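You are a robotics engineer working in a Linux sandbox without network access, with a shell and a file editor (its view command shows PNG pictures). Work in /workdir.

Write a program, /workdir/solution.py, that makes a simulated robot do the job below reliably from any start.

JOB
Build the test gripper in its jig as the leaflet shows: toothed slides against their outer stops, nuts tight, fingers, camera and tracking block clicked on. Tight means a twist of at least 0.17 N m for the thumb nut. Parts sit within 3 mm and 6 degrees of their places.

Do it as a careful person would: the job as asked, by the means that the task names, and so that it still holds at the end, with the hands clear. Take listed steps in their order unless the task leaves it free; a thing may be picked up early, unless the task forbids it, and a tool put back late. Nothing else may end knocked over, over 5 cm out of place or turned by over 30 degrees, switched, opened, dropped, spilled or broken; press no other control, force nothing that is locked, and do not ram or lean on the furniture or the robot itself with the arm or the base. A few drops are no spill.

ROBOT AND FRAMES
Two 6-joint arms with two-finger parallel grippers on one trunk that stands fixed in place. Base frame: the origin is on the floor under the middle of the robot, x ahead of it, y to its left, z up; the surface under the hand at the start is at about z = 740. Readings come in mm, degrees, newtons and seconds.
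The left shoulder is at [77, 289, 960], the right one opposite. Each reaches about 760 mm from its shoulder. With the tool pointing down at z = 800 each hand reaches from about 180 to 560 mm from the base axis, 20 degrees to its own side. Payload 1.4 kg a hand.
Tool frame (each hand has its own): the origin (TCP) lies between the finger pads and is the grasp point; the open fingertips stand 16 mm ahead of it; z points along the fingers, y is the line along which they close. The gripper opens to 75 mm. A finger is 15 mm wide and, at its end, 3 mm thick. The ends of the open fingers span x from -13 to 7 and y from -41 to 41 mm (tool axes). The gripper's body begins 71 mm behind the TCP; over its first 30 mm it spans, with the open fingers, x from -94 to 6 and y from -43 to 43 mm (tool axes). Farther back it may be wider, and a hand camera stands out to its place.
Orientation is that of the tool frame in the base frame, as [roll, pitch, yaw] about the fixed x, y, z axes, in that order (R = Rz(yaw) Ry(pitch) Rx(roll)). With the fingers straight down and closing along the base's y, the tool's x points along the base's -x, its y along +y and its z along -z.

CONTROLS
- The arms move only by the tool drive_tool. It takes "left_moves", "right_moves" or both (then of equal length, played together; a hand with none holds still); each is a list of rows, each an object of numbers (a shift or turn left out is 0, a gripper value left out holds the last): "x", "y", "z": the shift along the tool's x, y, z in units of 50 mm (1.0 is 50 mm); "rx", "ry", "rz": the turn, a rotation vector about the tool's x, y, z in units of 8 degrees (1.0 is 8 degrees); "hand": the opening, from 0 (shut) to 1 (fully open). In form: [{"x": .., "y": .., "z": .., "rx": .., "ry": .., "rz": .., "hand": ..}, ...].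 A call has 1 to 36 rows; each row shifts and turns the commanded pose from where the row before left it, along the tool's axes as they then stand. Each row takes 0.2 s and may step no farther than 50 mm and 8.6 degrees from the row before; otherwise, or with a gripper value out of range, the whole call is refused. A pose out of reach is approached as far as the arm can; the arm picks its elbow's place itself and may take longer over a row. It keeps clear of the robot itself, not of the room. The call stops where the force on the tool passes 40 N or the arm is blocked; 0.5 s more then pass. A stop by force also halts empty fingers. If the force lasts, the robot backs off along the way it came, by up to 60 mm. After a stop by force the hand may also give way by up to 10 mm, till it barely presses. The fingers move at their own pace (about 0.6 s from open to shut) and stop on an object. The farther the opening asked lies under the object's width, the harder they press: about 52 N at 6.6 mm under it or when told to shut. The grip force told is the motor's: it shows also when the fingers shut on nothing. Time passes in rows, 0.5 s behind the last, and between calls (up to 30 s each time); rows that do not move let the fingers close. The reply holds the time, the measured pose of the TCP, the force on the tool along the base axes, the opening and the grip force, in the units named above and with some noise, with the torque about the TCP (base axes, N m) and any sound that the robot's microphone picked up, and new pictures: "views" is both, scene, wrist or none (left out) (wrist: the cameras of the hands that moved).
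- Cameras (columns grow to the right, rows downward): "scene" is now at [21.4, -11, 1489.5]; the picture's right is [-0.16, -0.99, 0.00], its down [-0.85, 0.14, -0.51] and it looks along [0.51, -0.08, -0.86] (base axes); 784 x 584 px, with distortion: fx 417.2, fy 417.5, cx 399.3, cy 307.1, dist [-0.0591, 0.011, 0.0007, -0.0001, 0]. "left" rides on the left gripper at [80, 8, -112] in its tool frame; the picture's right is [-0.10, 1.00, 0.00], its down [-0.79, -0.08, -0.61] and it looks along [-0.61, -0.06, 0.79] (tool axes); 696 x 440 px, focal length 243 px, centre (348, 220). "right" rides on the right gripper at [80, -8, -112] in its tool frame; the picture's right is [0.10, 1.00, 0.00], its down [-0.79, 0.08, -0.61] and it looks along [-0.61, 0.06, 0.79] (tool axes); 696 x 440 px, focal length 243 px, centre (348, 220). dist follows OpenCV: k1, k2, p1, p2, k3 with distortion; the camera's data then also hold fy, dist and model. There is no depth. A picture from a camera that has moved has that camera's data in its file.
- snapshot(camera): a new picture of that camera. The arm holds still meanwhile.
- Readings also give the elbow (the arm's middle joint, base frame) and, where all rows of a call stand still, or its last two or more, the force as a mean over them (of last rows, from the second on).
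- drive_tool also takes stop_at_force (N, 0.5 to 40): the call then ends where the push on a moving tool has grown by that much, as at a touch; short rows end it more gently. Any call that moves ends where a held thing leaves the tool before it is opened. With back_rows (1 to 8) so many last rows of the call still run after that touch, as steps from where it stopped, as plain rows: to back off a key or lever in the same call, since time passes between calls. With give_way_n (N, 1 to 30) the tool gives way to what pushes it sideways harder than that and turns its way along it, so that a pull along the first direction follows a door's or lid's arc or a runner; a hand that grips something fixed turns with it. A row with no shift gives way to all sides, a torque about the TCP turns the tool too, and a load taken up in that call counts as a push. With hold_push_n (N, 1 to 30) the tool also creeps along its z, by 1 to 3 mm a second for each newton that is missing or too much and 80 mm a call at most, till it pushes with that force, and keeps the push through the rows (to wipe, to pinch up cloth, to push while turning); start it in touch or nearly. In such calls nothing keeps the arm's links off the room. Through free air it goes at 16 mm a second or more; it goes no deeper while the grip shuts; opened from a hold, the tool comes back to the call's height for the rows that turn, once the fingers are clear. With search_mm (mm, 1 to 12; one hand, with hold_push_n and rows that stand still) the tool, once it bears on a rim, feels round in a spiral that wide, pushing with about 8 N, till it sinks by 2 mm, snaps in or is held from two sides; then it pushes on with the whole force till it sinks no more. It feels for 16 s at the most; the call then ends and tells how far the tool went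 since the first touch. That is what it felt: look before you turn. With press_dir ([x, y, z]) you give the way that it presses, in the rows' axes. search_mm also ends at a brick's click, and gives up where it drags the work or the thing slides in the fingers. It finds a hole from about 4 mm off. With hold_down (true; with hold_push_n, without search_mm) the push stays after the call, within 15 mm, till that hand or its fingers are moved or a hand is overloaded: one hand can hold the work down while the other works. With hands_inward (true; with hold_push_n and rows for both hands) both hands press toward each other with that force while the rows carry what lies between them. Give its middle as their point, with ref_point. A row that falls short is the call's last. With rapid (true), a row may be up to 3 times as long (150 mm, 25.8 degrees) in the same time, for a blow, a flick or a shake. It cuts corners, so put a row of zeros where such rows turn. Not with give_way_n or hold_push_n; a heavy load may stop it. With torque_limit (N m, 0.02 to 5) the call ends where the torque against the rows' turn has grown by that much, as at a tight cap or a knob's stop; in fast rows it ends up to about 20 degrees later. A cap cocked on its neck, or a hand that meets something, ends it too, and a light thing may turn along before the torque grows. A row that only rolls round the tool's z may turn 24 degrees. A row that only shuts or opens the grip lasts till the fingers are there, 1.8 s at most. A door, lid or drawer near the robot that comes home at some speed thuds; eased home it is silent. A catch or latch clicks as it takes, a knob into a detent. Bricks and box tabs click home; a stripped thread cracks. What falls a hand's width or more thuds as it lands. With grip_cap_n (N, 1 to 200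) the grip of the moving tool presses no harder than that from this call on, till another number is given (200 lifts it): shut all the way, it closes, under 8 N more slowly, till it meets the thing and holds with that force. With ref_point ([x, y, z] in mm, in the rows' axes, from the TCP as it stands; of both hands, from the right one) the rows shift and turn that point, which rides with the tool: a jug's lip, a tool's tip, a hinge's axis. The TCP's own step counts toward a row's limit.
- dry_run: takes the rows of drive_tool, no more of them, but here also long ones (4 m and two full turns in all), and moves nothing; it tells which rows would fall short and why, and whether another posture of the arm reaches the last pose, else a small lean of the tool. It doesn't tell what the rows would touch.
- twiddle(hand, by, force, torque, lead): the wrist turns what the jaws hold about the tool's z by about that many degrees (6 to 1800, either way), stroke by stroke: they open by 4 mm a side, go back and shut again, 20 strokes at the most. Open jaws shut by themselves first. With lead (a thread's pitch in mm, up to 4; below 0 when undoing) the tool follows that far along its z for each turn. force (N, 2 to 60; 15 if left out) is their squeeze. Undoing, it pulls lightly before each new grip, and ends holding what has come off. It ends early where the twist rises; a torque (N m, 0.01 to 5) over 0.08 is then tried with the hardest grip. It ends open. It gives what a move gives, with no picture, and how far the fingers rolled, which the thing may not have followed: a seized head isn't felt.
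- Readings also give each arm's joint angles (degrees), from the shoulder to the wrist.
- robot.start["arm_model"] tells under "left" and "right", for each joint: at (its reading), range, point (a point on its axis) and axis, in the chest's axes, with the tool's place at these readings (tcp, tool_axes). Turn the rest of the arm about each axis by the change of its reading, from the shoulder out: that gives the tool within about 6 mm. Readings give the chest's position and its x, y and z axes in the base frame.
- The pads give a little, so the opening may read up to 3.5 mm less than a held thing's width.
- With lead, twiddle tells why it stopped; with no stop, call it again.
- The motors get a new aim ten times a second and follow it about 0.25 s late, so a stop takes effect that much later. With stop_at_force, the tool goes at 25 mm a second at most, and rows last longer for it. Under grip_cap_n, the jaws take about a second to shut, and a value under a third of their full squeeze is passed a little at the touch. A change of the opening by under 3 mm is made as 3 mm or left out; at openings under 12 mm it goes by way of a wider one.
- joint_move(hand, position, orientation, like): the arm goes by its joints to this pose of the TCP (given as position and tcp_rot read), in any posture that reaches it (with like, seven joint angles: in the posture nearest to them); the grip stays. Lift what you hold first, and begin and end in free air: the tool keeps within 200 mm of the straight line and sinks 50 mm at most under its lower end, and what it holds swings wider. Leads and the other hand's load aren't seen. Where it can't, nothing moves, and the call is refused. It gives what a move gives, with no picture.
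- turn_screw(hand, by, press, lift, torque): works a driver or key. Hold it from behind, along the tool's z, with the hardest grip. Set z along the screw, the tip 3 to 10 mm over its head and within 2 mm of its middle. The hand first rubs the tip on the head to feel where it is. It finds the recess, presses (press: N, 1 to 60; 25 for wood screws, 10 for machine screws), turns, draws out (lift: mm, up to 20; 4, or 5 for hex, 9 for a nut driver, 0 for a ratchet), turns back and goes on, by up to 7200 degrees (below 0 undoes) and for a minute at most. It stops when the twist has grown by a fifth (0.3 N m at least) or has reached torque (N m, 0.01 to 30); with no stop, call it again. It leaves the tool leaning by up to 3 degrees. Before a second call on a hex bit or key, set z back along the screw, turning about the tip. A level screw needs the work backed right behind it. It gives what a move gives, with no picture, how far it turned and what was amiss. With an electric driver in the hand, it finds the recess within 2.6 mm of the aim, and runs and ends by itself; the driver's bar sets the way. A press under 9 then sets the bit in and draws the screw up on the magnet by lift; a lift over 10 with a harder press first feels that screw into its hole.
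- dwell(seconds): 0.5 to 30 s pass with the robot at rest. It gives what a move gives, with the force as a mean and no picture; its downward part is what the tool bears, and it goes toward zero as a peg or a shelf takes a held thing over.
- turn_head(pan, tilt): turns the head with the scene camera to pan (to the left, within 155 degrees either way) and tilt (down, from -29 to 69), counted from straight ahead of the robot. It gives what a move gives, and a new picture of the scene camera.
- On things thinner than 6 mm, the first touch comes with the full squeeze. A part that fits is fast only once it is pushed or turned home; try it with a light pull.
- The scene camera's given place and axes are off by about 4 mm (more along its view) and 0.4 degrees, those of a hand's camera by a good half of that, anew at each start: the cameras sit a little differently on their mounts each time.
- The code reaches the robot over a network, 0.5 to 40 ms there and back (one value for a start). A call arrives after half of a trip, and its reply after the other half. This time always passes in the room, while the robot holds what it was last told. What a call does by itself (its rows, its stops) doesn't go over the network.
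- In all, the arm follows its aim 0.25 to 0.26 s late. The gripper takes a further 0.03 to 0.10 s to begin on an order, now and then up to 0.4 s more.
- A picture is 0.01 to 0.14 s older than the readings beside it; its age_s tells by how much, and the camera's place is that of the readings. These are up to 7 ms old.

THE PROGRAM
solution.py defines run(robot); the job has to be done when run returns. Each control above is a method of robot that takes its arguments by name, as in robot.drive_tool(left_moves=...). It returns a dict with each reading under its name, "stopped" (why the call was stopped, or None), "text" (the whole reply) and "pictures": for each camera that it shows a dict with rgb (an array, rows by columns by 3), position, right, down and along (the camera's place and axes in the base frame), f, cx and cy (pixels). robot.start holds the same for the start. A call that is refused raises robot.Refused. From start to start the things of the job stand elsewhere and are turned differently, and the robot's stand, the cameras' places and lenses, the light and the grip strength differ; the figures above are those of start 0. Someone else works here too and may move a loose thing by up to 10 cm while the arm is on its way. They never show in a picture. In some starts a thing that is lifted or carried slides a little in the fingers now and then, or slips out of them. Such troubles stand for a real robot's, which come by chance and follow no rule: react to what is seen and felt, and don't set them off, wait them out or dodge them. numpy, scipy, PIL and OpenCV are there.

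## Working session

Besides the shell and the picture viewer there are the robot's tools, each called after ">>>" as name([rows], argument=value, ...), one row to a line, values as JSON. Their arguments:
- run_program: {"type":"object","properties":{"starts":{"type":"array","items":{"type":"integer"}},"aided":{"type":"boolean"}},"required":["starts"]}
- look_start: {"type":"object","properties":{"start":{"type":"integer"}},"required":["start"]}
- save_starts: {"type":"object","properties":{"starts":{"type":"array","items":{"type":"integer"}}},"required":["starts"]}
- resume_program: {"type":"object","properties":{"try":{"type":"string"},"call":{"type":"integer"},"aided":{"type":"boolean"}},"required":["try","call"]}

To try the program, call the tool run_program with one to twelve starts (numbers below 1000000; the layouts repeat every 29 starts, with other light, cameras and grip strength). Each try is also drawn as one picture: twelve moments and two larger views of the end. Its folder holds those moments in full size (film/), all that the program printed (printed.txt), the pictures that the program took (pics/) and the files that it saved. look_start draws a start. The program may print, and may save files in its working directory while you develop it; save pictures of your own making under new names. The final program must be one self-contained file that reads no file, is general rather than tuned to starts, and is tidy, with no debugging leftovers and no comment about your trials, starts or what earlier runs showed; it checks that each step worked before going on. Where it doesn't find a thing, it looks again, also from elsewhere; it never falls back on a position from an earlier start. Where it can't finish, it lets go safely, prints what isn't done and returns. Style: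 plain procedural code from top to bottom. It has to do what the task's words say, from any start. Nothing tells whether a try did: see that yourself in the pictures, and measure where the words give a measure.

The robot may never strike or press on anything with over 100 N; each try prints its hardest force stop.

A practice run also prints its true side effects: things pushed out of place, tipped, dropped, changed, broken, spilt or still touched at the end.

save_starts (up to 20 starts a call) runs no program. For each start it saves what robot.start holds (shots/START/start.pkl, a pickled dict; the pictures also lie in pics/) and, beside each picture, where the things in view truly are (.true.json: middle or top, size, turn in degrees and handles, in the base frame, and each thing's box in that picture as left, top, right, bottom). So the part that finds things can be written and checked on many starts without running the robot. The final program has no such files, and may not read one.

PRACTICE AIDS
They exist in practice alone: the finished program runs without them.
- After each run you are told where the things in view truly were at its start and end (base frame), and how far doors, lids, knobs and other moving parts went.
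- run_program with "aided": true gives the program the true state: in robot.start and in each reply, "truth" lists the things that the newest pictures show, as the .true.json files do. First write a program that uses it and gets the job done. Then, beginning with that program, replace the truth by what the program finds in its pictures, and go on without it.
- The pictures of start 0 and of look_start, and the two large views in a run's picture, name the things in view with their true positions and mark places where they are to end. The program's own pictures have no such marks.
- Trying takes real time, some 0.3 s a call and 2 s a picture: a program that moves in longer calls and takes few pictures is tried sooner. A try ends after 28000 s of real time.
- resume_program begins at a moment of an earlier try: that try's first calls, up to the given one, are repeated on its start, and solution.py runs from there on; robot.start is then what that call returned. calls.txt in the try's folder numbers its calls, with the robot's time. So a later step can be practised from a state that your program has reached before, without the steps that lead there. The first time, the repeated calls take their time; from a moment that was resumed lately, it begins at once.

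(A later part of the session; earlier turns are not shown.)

```bash
cd /workdir; ls; ls runs/011_start1 | head -50; cat runs/011_start1/out.txt | tail -100
```

```text
__pycache__
build.sh
pics
runs
shots
solution.py
src
start0
w
x
calls.txt
ck_stock.pkl
film
film.png
out.txt
pics
printed.txt
solution.py
v0007.pkl
v0010.pkl
v0012.pkl
v0014.pkl
v0016.pkl
v0018.pkl
v0022.pkl
v0025.pkl
v0027.pkl
v0029.pkl
v0031.pkl
v0033.pkl
v0035.pkl
v0037.pkl
v0039.pkl
v0041.pkl
v0043.pkl
v0045.pkl
v0047.pkl
v0049.pkl
v0052.pkl
v0054.pkl
v0056.pkl
v0058.pkl
v0060.pkl
[11 t23 r9]   TEXT None ["left joints allow a turn about the tool's z of: [50.0, -180.0]"]
[12 t23 r10]   look left hous70 jig?40 rack65 
[13 t29 r11]   TEXT None ["left joints allow a turn about the tool's z of: [130.0, -110.0]"]
[14 t29 r12]   look left hous67 jig63 
[15 t33 r13]   TEXT None ["left joints allow a turn about the tool's z of: [200.0, -30.0]"]
[16 t33 r13]   look left hous65 jig75 
[17 t37 r14]   TEXT None ["left joints allow a turn about the tool's z of: [150.0, -90.0]"]
[18 t37 r15]   look left hous63 jig62 rack62 
[19 t43 r16]   TEXT None ["left joints allow a turn about the tool's z of: [120.0, -130.0]"]
[21 t47 r17]   TEXT None ["right joints allow a turn about the tool's z of: [30.0, -40.0]"]
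[22 t47 r18]   look right hous74 jig?45 rack89 
[23 t55 r20]   TEXT None ["right joints allow a turn about the tool's z of: [220.0, -10.0]"]
[24 t56 r20]   TEXT None ["right joints allow a turn about the tool's z of: [220.0, -10.0]"]
[25 t56 r21]   look right hous64 jig65 
[26 t60 r22]   TEXT None ["right joints allow a turn about the tool's z of: [20.0, -40.0]"]
[27 t60 r23]   look right hous73 jig58 
[28 t67 r24]   TEXT None ["right joints allow a turn about the tool's z of: [40.0, -190.0]"]
[29 t67 r25]   look right hous62 jig68 rack62 
[30 t71 r26]   TEXT None ["right joints allow a turn about the tool's z of: [110.0, -130.0]"]
[31 t71 r26]   look right hous73 jig68 rack61 
[32 t75 r27]   TEXT None ["right joints allow a turn about the tool's z of: [120.0, -120.0]"]
[33 t75 r28]   look right hous69 jig70 
[34 t81 r29]   TEXT None ["right joints allow a turn about the tool's z of: [130.0, -120.0]"]
[35 t81 r30]   look scene  
[36 t86 r31]   TEXT None ["left joints allow a turn about the tool's z of: [20.0, -40.0]"]
[37 t86 r32]   look left hous86 jig52 
[37 t86 r32]   recognise [624.  80. 750.] 4560 [1] -> ('cover', array([-0., -0.,  1.])) 0.8
[38 t90 r33]   TEXT None ["left joints allow a turn about the tool's z of: [140.0, -110.0]"]
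[39 t90 r34]   look left cove73 jig81 
[39 t90 r36]   recognise [321. 154. 750.] 539 [3] -> ('nut', array([-0.,  0.,  1.])) 1.6
[39 t90 r37]   recognise [292. -30. 750.] 509 [3] -> None 0.6
[39 t90 r38]   recognise [432. 283. 750.] 476 [3] -> ('pinion', array([0., 0., 1.])) 1.5
[40 t96 r39]   TEXT None ["left joints allow a turn about the tool's z of: [130.0, -110.0]"]
[41 t96 r40]   look left nut72 pini!20 hous71 jig74 
[41 t96 r41]   recognise [468. 344. 750.] 1079 [1 4] -> ('servo', array([-0., -0.,  1.])) 1.1
[41 t96 r43]   recognise [431. 284. 750.] 471 [3] -> ('pinion', array([-0.,  0.,  1.])) 1.5
[41 t96 r43]   recognise [440. 478. 750.] 417 [1] -> None 0.7
[42 t103 r45]   TEXT None ["left joints allow a turn about the tool's z of: [190.0, -50.0]"]
[43 t103 r46]   look left serv81 pini62 serv77 
[43 t103 r47]   recognise [622. 306. 750.] 7267 [2] -> ('deck', array([-0., -0.,  1.])) 0.7
[43 t103 r47]   recognise [427. 471. 750.] 474 [1] -> None 0.6
[44 t107 r48]   TEXT None ["left joints allow a turn about the tool's z of: [180.0, -60.0]"]
[45 t107 r49]   look left deck78 
[45 t107 r50]   recognise [550. 479. 750.] 8417 [1 3] -> None 1.5
[45 t107 r52]   recognise [439. 464. 750.] 597 [1] -> ('block', array([ 0., -0.,  1.])) 2.0
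[46 t113 r54]   TEXT None ["left joints allow a turn about the tool's z of: [200.0, -40.0]"]
[47 t113 r54]   look left bloc66 bloc88 
[48 t115 r55]   TEXT None ["left joints allow a turn about the tool's z of: [210.0, -30.0]"]
[49 t115 r56]   look left bloc80 
[50 t118 r57]   TEXT None ["left joints allow a turn about the tool's z of: [120.0, -130.0]"]
[51 t122 r57]   TEXT None ["right joints allow a turn about the tool's z of: [70.0, -170.0]"]
[52 t122 r58]   look right rack48 
[52 t122 r59]   recognise [ 593. -274.  750.] 886 [2] -> ('finger', array([-0.01,  1.  , -0.09])) 0.8
[53 t125 r60]   TEXT None ["right joints allow a turn about the tool's z of: [110.0, -130.0]"]
[54 t125 r60]   look right fing77 jig78 rack68 
[54 t125 r61]   recognise [ 381. -159.  750.] 1117 [3] -> ('slide', array([-0., -0.,  1.])) 0.4
[54 t125 r61]   recognise [ 306. -105.  750.] 1016 [3] -> ('slide', array([-0.,  0.,  1.])) 0.5
[54 t125 r62]   recognise [ 432. -245.  750.] 501 [4] -> ('tip', array([-0.,  0.,  1.])) 0.8
[54 t125 r63]   recognise [ 324. -255.  750.] 466 [4] -> ('tip', array([0., 0., 1.])) 0.7
[55 t132 r64]   TEXT None ["right joints allow a turn about the tool's z of: [200.0, -40.0]"]
[56 t132 r65]   look right slid76 slid72 tip87 tip85 jig69 rack57 
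[56 t132 r66]   recognise [ 655. -185.  750.] 1051 [1 2] -> ('finger', array([ 0.,  1., -0.])) 1.2
[56 t132 r69]   recognise [ 485. -154.  750.] 591 [1] -> ('camera', array([0., 1., 0.])) 1.9
[57 t139 r70]   TEXT None ["right joints allow a turn about the tool's z of: [150.0, -30.0]"]
[58 t139 r71]   look right fing78 came53 hous70 jig78 
[58 t139 r72]   recognise [293. -29. 750.] 545 [3] -> ('nut', array([-0., -0.,  1.])) 1.5
[59 t146 r74]   TEXT None ["right joints allow a turn about the tool's z of: [60.0, -20.0]"]
[60 t146 r74]   look right nut76 rack64 fing71 fing61 card76 
[61 t150 r75]   TEXT None ["right joints allow a turn about the tool's z of: [130.0, -120.0]"]
[61 t150 r75] CHECKPOINT stock call 61
[61 t150 r75] left 
 [[ 0.53  0.72 -0.37  2.23  2.38 -4.79]
 [ 0.    0.03 -0.02  0.3   0.68 -0.06]
 [ 2.34 -4.17 -0.05 -0.26 -0.73 -0.01]
 [-1.79  1.92  2.93 -0.02 -0.06 -0.01]]
[61 t150 r75] right 
 [[ 0.9   0.17  0.07  0.43  2.56 -1.32]
 [ 0.    0.06 -0.02  0.49  0.6  -0.03]
 [-1.59  3.38  0.87  0.17 -0.74  0.03]
 [ 0.24  0.47 -1.77 -0.   -0.05 -0.06]]
[61 t150 r75] table [615.2  30.  714.7] -0.5 [-0.01  0.    1.  ]
[61 t150 r75] leaflet [826.8   7.2 873.5] -88.3 [-0. -0.  1.]
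[61 t150 r75] jig [490.8  32.2 754.1] -90.0 [ 0. -0.  1.]
[61 t150 r75] housing [490.9  32.3 778.9] -90.0 [0. 0. 1.]
[61 t150 r75] rack [ 560.6 -217.8  747.1] -90.0 [-0.  0.  1.]
[61 t150 r75] cover [632.1  82.7 747.5] 60.4 [0. 0. 1.]
[61 t150 r75] nut [321.  153.3 748. ] 9.9 [ 0. -0.  1.]
[61 t150 r75] servo [464.9 340.6 766. ] 31.6 [-0.  0.  1.]
[61 t150 r75] pinion [434.2 282.9 749.5] 18.0 [-0. -0.  1.]
[61 t150 r75] deck [626.3 308.7 752. ] 1.7 [-0.  0.  1.]
[61 t150 r75] block [434.5 460.7 751.8] -127.2 [-0. -0.  1.]
[61 t150 r75] finger [ 599.4 -274.9  750.5] 89.8 [-0.01  0.99 -0.13]
[61 t150 r75] slide [ 386.  -151.3  752.8] -72.0 [-0. -0.  1.]
[61 t150 r75] slide [ 304.5 -112.2  752.8] 87.4 [ 0. -0.  1.]
[61 t150 r75] tip [ 432.6 -245.4  749. ] 59.9 [ 0. -0.  1.]
[61 t150 r75] tip [ 324.3 -255.   749. ] 153.1 [-0. -0.  1.]
[61 t150 r75] finger [ 650.9 -186.3  747.9] -105.1 [0. 1. 0.]
[61 t150 r75] camera [ 490.5 -155.5  752. ] 167.6 [-0.  1.  0.]
[61 t150 r75] nut [292.8 -30.1 748. ] -0.0 [0. 0. 1.]
[61 t150 r75] card [ 560.5 -161.2  762.3] -90.5 [ 0.04 -0.02  1.  ]
```

```bash
cd /workdir; wc -l src/*.py; cat build.sh; cat x/1.py; cat src/zz_dev.py
```

```text
  150 src/a_geom.py
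  192 src/b_shapes.py
  224 src/c_kit.py
  187 src/d_edges.py
   15 src/e1.py
   28 src/e2.py
   25 src/e3.py
   35 src/e4.py
    5 src/e5.py
  100 src/e_arm.py
  245 src/f_world.py
  208 src/g_find.py
  127 src/h_move.py
  198 src/i_look.py
  141 src/j_plan.py
   39 src/kin0.py
   49 src/x0.py
   61 src/x1.py
   52 src/zz_dev.py
 2081 total
#!/bin/bash
# usage: build.sh [experiment.py]  -> solution.py (dev build when an experiment is given)
cd /workdir
if [ -n "$1" ]; then cat src/[a-z]_*.py src/zz_dev.py "$1" > solution.py; else cat src/[a-z]_*.py > solution.py; fi
python3 -m py_compile solution.py && wc -l solution.py
def run(robot):
    begin(robot)
    try:
        for h in HANDS: move(h,[raised(h,ARMS[h]['q'],40),parked(h)],TRAVEL)
        call('turn_head',pan=0,tilt=57)
        find_workplace()
        for h in HANDS: calibrate(h)
        take_stock()
        find_card()
        park('right')
        checkpoint('stock')
        report()
    except Exception: say(traceback.format_exc())
# ======== development harness (not part of the final program) ========
import pickle, time, os, sys, traceback
np.set_printoptions(suppress=True,precision=2,linewidth=200,legacy='1.25')
DEV=dict(n=0,out=None,views=0,log=[],t0=time.time(),time=0,keep=False)
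def say(*a):
    if DEV['out'] is None: DEV['out']=open('out.txt','w')
    print(f"[{DEV['n']} t{DEV['time']:.0f} r{time.time()-DEV['t0']:.0f}]",*a,file=DEV['out'],flush=True)
_call=call
def call(control,driven=(),**k):
    r=_call(control,driven,**k); DEV['n']+=1; DEV['time']=r.get('time',DEV['time'])
    if r.get('truth') is not None: DEV['truth']=r['truth']
    extra=[l for l in r['text'].split('\n') if l and not l.startswith(('time','left_','right_','chest','head pan'))]
    if control!='snapshot' and (extra or r['stopped']): say('  TEXT',r['stopped'],extra)
    DEV['last']=r
    return r
def state():
    return dict(ARMS=ARMS,THINGS=[{k:v for k,v in t.items()} for t in THINGS] and THINGS,WORLD={k:v for k,v in WORLD.items() if k!='robot'},n=DEV['n'])
class _P(pickle.Pickler):
    def persistent_id(s,o):
        if isinstance(o,dict) and 'probes' in o:
            return next((k for k in KINDS if KINDS[k]['shape'] is o),None)
class _U(pickle.Unpickler):
    def persistent_load(s,k): return KINDS[k]['shape']
def checkpoint(name,**extra):
    _P(open(f'ck_{name}.pkl','wb')).dump(dict(state(),**extra)); say('CHECKPOINT',name,'call',DEV['n'])
def restore(robot,path):
    d=_U(open(path,'rb')).load(); ARMS.clear(); ARMS.update(d['ARMS']); THINGS[:]=d['THINGS']; WORLD.clear(); WORLD.update(d['WORLD'],robot=robot); DEV['n']=d['n']; return d
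_look=look
def look(camera):
    before=list(THINGS); v=_look(camera)
    gone=[t['kind'] for t in before if not any(t is u for u in THINGS)]
    say('  look',camera,' '.join(DEV.pop('ms',[])),('GONE '+str(gone)) if gone else '')
    DEV['views']+=1
    S=blockers(v); names=[next((k for k in KINDS if KINDS[k]['shape'] is b),None) for b,T in S]
    pickle.dump(dict(camera=camera,C=camera_located(v)[0],told=v['told'],f=v['f'],centre=v['centre'],things=[(n,T) for n,(b,T) in zip(names,S) if n],
        hands={h:(place_of(h),ARMS[h]['opening']) for h in HANDS},png=cv2.imencode('.jpg',v['rgb'],[1,96,cv2.IMWRITE_JPEG_SAMPLING_FACTOR,0x111111])[1]),open(f"v{DEV['n']:04d}.pkl",'wb'))
    return v
_fit_located=fit_located
def fit_located(*a,**k):
    f=_fit_located(*a,**k); DEV['fit']=f; return f
_measure=measure
def measure(view,thing,*a,**k):
    r=_measure(view,thing,*a,**k); f=DEV['fit']
    if f and (view['camera']!='scene' or not r): DEV.setdefault('ms',[]).append(f"{thing['kind'][:4]}{'' if r else '?' if r is None else '!'}{f['met']*100:.0f}"+(f"/{f['surprise']:.0f}" if f['surprise']>9 else ''))
    return r
_recognise=recognise
def recognise(view,patch):
    t0=time.time(); t=_recognise(view,patch)
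    say('  recognise',patch['place'].round(),round(patch['area']),patch['colours'],'->',t and (t['kind'],t['pose'][2,:3].round(2)),round(time.time()-t0,1)); return t
def report():
    for h in HANDS: say(h,'\n',ARMS[h]['errors'][:4])
    for t in THINGS: say(t['kind'],middle_of(t).round(1),round(heading(place_of(t)[:3,0]),1),place_of(t)[2,:3])
```

```bash
cd /workdir; cat src/a_geom.py src/b_shapes.py
```

```text
"""Builds the test gripper in its jig with two arms, following the leaflet.

The parts are known by their dimensions. They are found by colour in the head camera's picture and measured by
fitting their edges to the hand cameras' pictures. One Kalman filter keeps their places and the arms' reading errors.
Each part is picked, regrasped on the table where need be, lined up over its seat by sight and pushed home by feel.
"""

import itertools

import cv2
import numpy as np
from scipy.spatial import ConvexHull
from scipy.spatial.transform import Rotation

# ---------------------------------------------------------------------------
# Poses: 4 x 4 matrices, millimetres and degrees
# ---------------------------------------------------------------------------

UP = np.array([0.0, 0.0, 1.0])


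def pose(R=None, p=(0, 0, 0)):
    T = np.eye(4)
    if R is not None:
        T[:3, :3] = R
    T[:3, 3] = p
    return T


def shift(x=0.0, y=0.0, z=0.0):
    return pose(None, (x, y, z))


def axis_turn(i, j, degrees):
    a = np.radians(degrees)
    T = np.zeros(np.shape(a) + (4, 4)) + np.eye(4)
    T[..., i, i] = T[..., j, j] = np.cos(a)
    T[..., j, i] = np.sin(a)
    T[..., i, j] = -T[..., j, i]
    return T


def rx(degrees):
    return axis_turn(1, 2, degrees)


def ry(degrees):
    return axis_turn(2, 0, degrees)


def rz(degrees):
    return axis_turn(0, 1, degrees)


def inverse(T):
    result = np.array(T)
    result[..., :3, :3] = np.swapaxes(T[..., :3, :3], -1, -2)
    result[..., :3, 3:] = -result[..., :3, :3] @ T[..., :3, 3:]
    return result


def apply(T, points):
    if T.ndim == 2:
        return np.asarray(points) @ T[:3, :3].T + T[:3, 3]
    return np.asarray(points) @ np.swapaxes(T[..., :3, :3], -1, -2) + T[..., None, :3, 3]


def about(point, T):
    """The motion T made about a point instead of the origin."""
    return pose(None, point) @ T @ pose(None, -np.asarray(point, float))


def from_twist(v):
    """Pose from a shift (first three values) and a rotation vector (last three)."""
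    return pose(cv2.Rodrigues(np.radians(np.array(v[3:], float)))[0], v[:3])


def from_twists(rows):
    T = np.tile(np.eye(4), (len(rows), 1, 1))
    T[:, :3, :3], T[:, :3, 3] = Rotation.from_rotvec(rows[:, 3:], degrees=True).as_matrix(), rows[:, :3]
    return T


def to_twist(T):
    R = T[:3, :3]
    w = np.array([R[2, 1] - R[1, 2], R[0, 2] - R[2, 0], R[1, 0] - R[0, 1]]) / 2
    s, c = length(w), (np.trace(R) - 1) / 2
    if c < -0.9:
        return np.r_[T[:3, 3], Rotation.from_matrix(R).as_rotvec(degrees=True)]
    return np.r_[T[:3, 3], np.degrees(w * (np.arctan2(s, c) / s if s > 1e-9 else 1))]


def adjoint(T):
    """Carries a small twist from the frame T into the frame in which T is given."""
    A = np.zeros((6, 6))
    A[:3, :3] = A[3:, 3:] = T[:3, :3]
    x, y, z = np.radians(T[:3, 3])
    A[:3, 3:] = np.array([[0, -z, y], [z, 0, -x], [-y, x, 0]]) @ T[:3, :3]
    return A


def turn_onto(a, b):
    """The shortest turn that takes the direction a to b."""
    return pose(Rotation.align_vectors([b], [a])[0].as_matrix())


def between(A, B, fraction):
    return A @ from_twist(fraction * to_twist(inverse(A) @ B))


def length(v):
    return float(np.sqrt(np.dot(v, v)))


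def dot(a, b):
    return np.einsum("...i,...i->...", a, b)


def unit(v):
    v = np.asarray(v, float)
    return v / np.maximum(np.sqrt(dot(v, v)), 1e-9)[..., None]


def cross(a, b):
    return a[..., [1, 2, 0]] * b[..., [2, 0, 1]] - a[..., [2, 0, 1]] * b[..., [1, 2, 0]]


def angle_between(a, b):
    return np.degrees(np.arccos(np.clip(dot(unit(a), unit(b)), -1, 1)))


def gap(A, B):
    """Distance and angle between two poses."""
    v = to_twist(inverse(A) @ B)
    return length(v[:3]), length(v[3:])


def heading(v):
    return np.degrees(np.arctan2(v[..., 1], v[..., 0]))


def wrap(degrees, period=360.0):
    return (degrees + period / 2) % period - period / 2


def thinned(count, most):
    """At most so many evenly spread indices."""
    return np.linspace(0, count - 1, min(most, count)).astype(int)


# ---------------------------------------------------------------------------
# Shapes: convex solids (they hide and collide) with sampled edges (they are seen)
# An edge sample is a row: axis point, tangent, two face normals, radius, kind.
# ---------------------------------------------------------------------------

CREASE, SMOOTH, MARK = 0, 1, 2
EDGE_STEP = 2.0


def edge_rows(points, tangent, first, second, radius, kind):
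    rows = np.zeros((len(points), 14))
    rows[:, 0:3], rows[:, 3:6], rows[:, 6:9], rows[:, 9:12] = points, tangent, first, second
    rows[:, 12], rows[:, 13] = radius, kind
    return rows


def spread(a, b, keep_off=0.5):
    """Evenly spaced points between a and b."""
    a, b = np.asarray(a, float), np.asarray(b, float)
    span = length(b - a)
    count = int(max(0.0, span - 2 * keep_off) / EDGE_STEP + 0.613)
    keep = min(0.5, keep_off / max(span, 1e-6))
    return a + np.outer(keep + (1 - 2 * keep) * (np.arange(count) + 0.5) / max(count, 1), b - a)


def contour(corners, radius):
    """Samples and outward normals of a counter-clockwise polygon with rounded corners, and the corners' arcs."""
    corners = np.array(corners, float)
    along = unit(np.roll(corners, -1, 0) - corners)
    out = np.c_[along[:, 1], -along[:, 0]]
    before = np.roll(out, 1, 0)
    centres = corners - radius * (out + before) / (1 + dot(out, before))[:, None]
    points, normals = [], []
    for i, centre in enumerate(centres):
        side = spread(centre, centres[(i + 1) % len(centres)], 0.0 if radius > 1.5 else 0.5)
        start = heading(before[i])
        sweep = wrap(heading(out[i]) - start)
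        count = int(np.radians(sweep) * radius / EDGE_STEP + 0.613) if radius > 1.5 else 0
        angles = np.radians(start + sweep * (np.arange(count) + 0.5) / max(count, 1))
        arc = np.c_[np.cos(angles), np.sin(angles)]
        points += [centre + radius * arc, side + radius * out[i]]
        normals += [arc, np.tile(out[i], (len(side), 1))]
    return np.vstack(points), lifted(np.vstack(normals), 0), list(zip(centres, before, out))


def lifted(points, z):
    return np.c_[points, np.full(len(points), float(z))]


def prism(corners, z0, z1, radius=0.0, bevel=0.0):
    """A convex polygon drawn up from z0 to z1, with rounded corners and bevelled rims."""
    points, normals, arcs = contour(corners, radius)
    ease = 1.7 * bevel
    rows = [edge_rows(lifted(points, z) - ease * (normals + way * UP), cross(UP, normals), way * UP, normals, ease,
                      CREASE) for z, way in ((z0, -1), (z1, 1))]
    planes, rim = [[0, 0, 1, z1], [0, 0, -1, -z0]], []
    for centre, before, after in arcs:
        line = spread([*centre, z0], [*centre, z1], 0.4 + bevel)
        rows.append(edge_rows(line, UP, [*before, 0], [*after, 0], radius, SMOOTH if radius > 1.5 else CREASE))
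        for n in [after] + [unit(a * before + (3 - a) * after) for a in (1, 2) if radius > 1.5]:
            planes.append([*n, 0, n @ centre + radius])
            rim.append(centre + radius * n)
        rim += [centre + radius * before] * (radius > 0)
    return [dict(edges=np.vstack(rows), planes=np.array(planes, float),
                 hull=np.vstack([lifted(rim, z0), lifted(rim, z1)]))]


def rectangle(x0, x1, y0, y1):
    return [(x0, y0), (x1, y0), (x1, y1), (x0, y1)]


def box(x0, x1, y0, y1, z0, z1, radius=0.0, bevel=0.0):
    return prism(rectangle(x0, x1, y0, y1), z0, z1, radius, bevel)


def square(x, y, side, z0, z1, radius=0.0, bevel=0.0):
    return box(x - side / 2, x + side / 2, y - side / 2, y + side / 2, z0, z1, radius, bevel)


def rod(x, y, diameter, z0, z1, bevel=0.0):
    return square(x, y, diameter, z0, z1, diameter / 2 - 1e-3, bevel)


def convex(points):
    """The convex solid round some points."""
    hull = ConvexHull(np.array(points, float))
    normals, rows = hull.equations[:, :3], []
    for i, j in ((i, j) for i, others in enumerate(hull.neighbors) for j in others if i < j):
        bend = angle_between(normals[i], normals[j])
        if bend > 0.5:
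            a, b = hull.points[np.intersect1d(hull.simplices[i], hull.simplices[j])]
            rows.append(edge_rows(spread(a, b), unit(b - a), normals[i], normals[j], 0, CREASE if bend > 25 else SMOOTH))
    planes = np.unique((hull.equations * [1, 1, 1, -1]).round(4), axis=0)
    return [dict(edges=np.vstack(rows), planes=planes, hull=hull.points[hull.vertices])]


def post(x, y, side, z0, z1, chamfer):
    """A square post with a chamfered end."""
    rings = [(side / 2, z0), (side / 2, z1 - chamfer), (side / 2 - chamfer, z1)]
    return convex([(x + a * half, y + b * half, z) for half, z in rings for a in (-1, 1) for b in (-1, 1)])


def mark(corners, z, radius=0.0):
    """The outline of a hole or of a print on a face that looks up."""
    points, normals, _ = contour(corners, radius)
    return [dict(edges=edge_rows(lifted(points, z), cross(UP, normals), UP, UP, 0, MARK))]


def square_mark(x, y, side, z, radius=0.0):
    return mark(rectangle(x - side / 2, x + side / 2, y - side / 2, y + side / 2), z, radius)


def round_mark(x, y, diameter, z):
    return square_mark(x, y, diameter, z, diameter / 2 - 1e-3)


def band(corners, z, radius):
    """A level line round an upright wall."""
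    points, normals, _ = contour(corners, radius)
    return [dict(edges=edge_rows(lifted(points, z), cross(UP, normals), normals, normals, 0, MARK))]


def moved(T, pieces):
    result = []
    for piece in pieces:
        edges = piece["edges"].copy()
        edges[:, :3] = apply(T, edges[:, :3])
        for i in (3, 6, 9):
            edges[:, i:i + 3] = edges[:, i:i + 3] @ T[:3, :3].T
        result.append(dict(edges=edges))
        if "planes" in piece:
            normals = piece["planes"][:, :3] @ T[:3, :3].T
            result[-1].update(planes=np.c_[normals, piece["planes"][:, 3] + normals @ T[:3, 3]],
                              hull=apply(T, piece["hull"]))
    return result


def twice(pieces):
    """The pieces and their copy half a turn round."""
    return pieces + moved(rz(180), pieces)


def shape(pieces, filling=None):
    """Joins pieces, less the edges at which a face runs on into another piece. A hollow thing names its filling."""
    solids = [p for p in pieces if "planes" in p]
    kept = []
    for piece in pieces:
        e = piece["edges"]
        keep = np.ones(len(e), bool)
        for other in solids:
            if other is not piece and "planes" in piece:
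                for a, b in ((e[:, 6:9], e[:, 9:12]), (e[:, 9:12], e[:, 6:9])):
                    probe = e[:, :3] + (e[:, 12:13] + 0.3) * a + np.where(e[:, 13:] == SMOOTH, 0, e[:, 12:13] - 0.1) * b
                    keep &= (probe @ other["planes"][:, :3].T - other["planes"][:, 3]).max(1) > 0
        kept.append(e[keep])
    solids = filling or solids
    most = max(len(s["planes"]) for s in solids)
    hull = np.vstack([s["hull"] for s in solids])
    centre = (hull.min(0) + hull.max(0)) / 2
    reach = np.linalg.norm(hull - centre, axis=1).max()
    rims = np.vstack([s["edges"] for s in solids])
    probes = np.vstack([hull, rims[:, :3] + rims[:, 12:13] * unit(rims[:, 6:9] + rims[:, 9:12])])
    cells = np.floor(probes / np.clip(reach / 10, 3.0, 20.0))
    return dict(edges=np.vstack(kept), hulls=[s["hull"] for s in solids], centre=centre, reach=reach,
                planes=np.array([np.resize(s["planes"], (most, 4)) for s in solids]),
                hull=hull[ConvexHull(hull).vertices], probes=probes[np.unique(cells, axis=0, return_index=True)[1]])


def distance_to(body, points):
    """How far at least points lie outside a shape, in its frame; negative inside."""
    planes = body["planes"]
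    heights = planes[..., :3].reshape(-1, 3) @ points.T - planes[..., 3].reshape(-1, 1)
    return heights.reshape(len(planes), -1, len(points)).max(1).min(0)


def clearance(first, second, enough):
    """The least distance between two lists of (shape, pose), up to a distance that is enough."""
    least = enough
    centres = np.array([apply(T, body["centre"]) for body, T in second]).reshape(-1, 3)
    reaches = np.array([body["reach"] for body, _ in second])
    for body, T in first:
        apart = np.linalg.norm(centres - apply(T, body["centre"]), axis=1) - reaches - body["reach"]
        for other, U in (second[i] for i in np.flatnonzero(apart < least)):
            relative = inverse(U) @ T
            for a, b, into in ((body, other, relative), (other, body, inverse(relative))):
                points = apply(into, a["probes"])
                points = points[np.linalg.norm(points - b["centre"], axis=1) < b["reach"] + max(least, 0)]
                if len(points):
                    least = min(least, distance_to(b, points).min())
    return least
```

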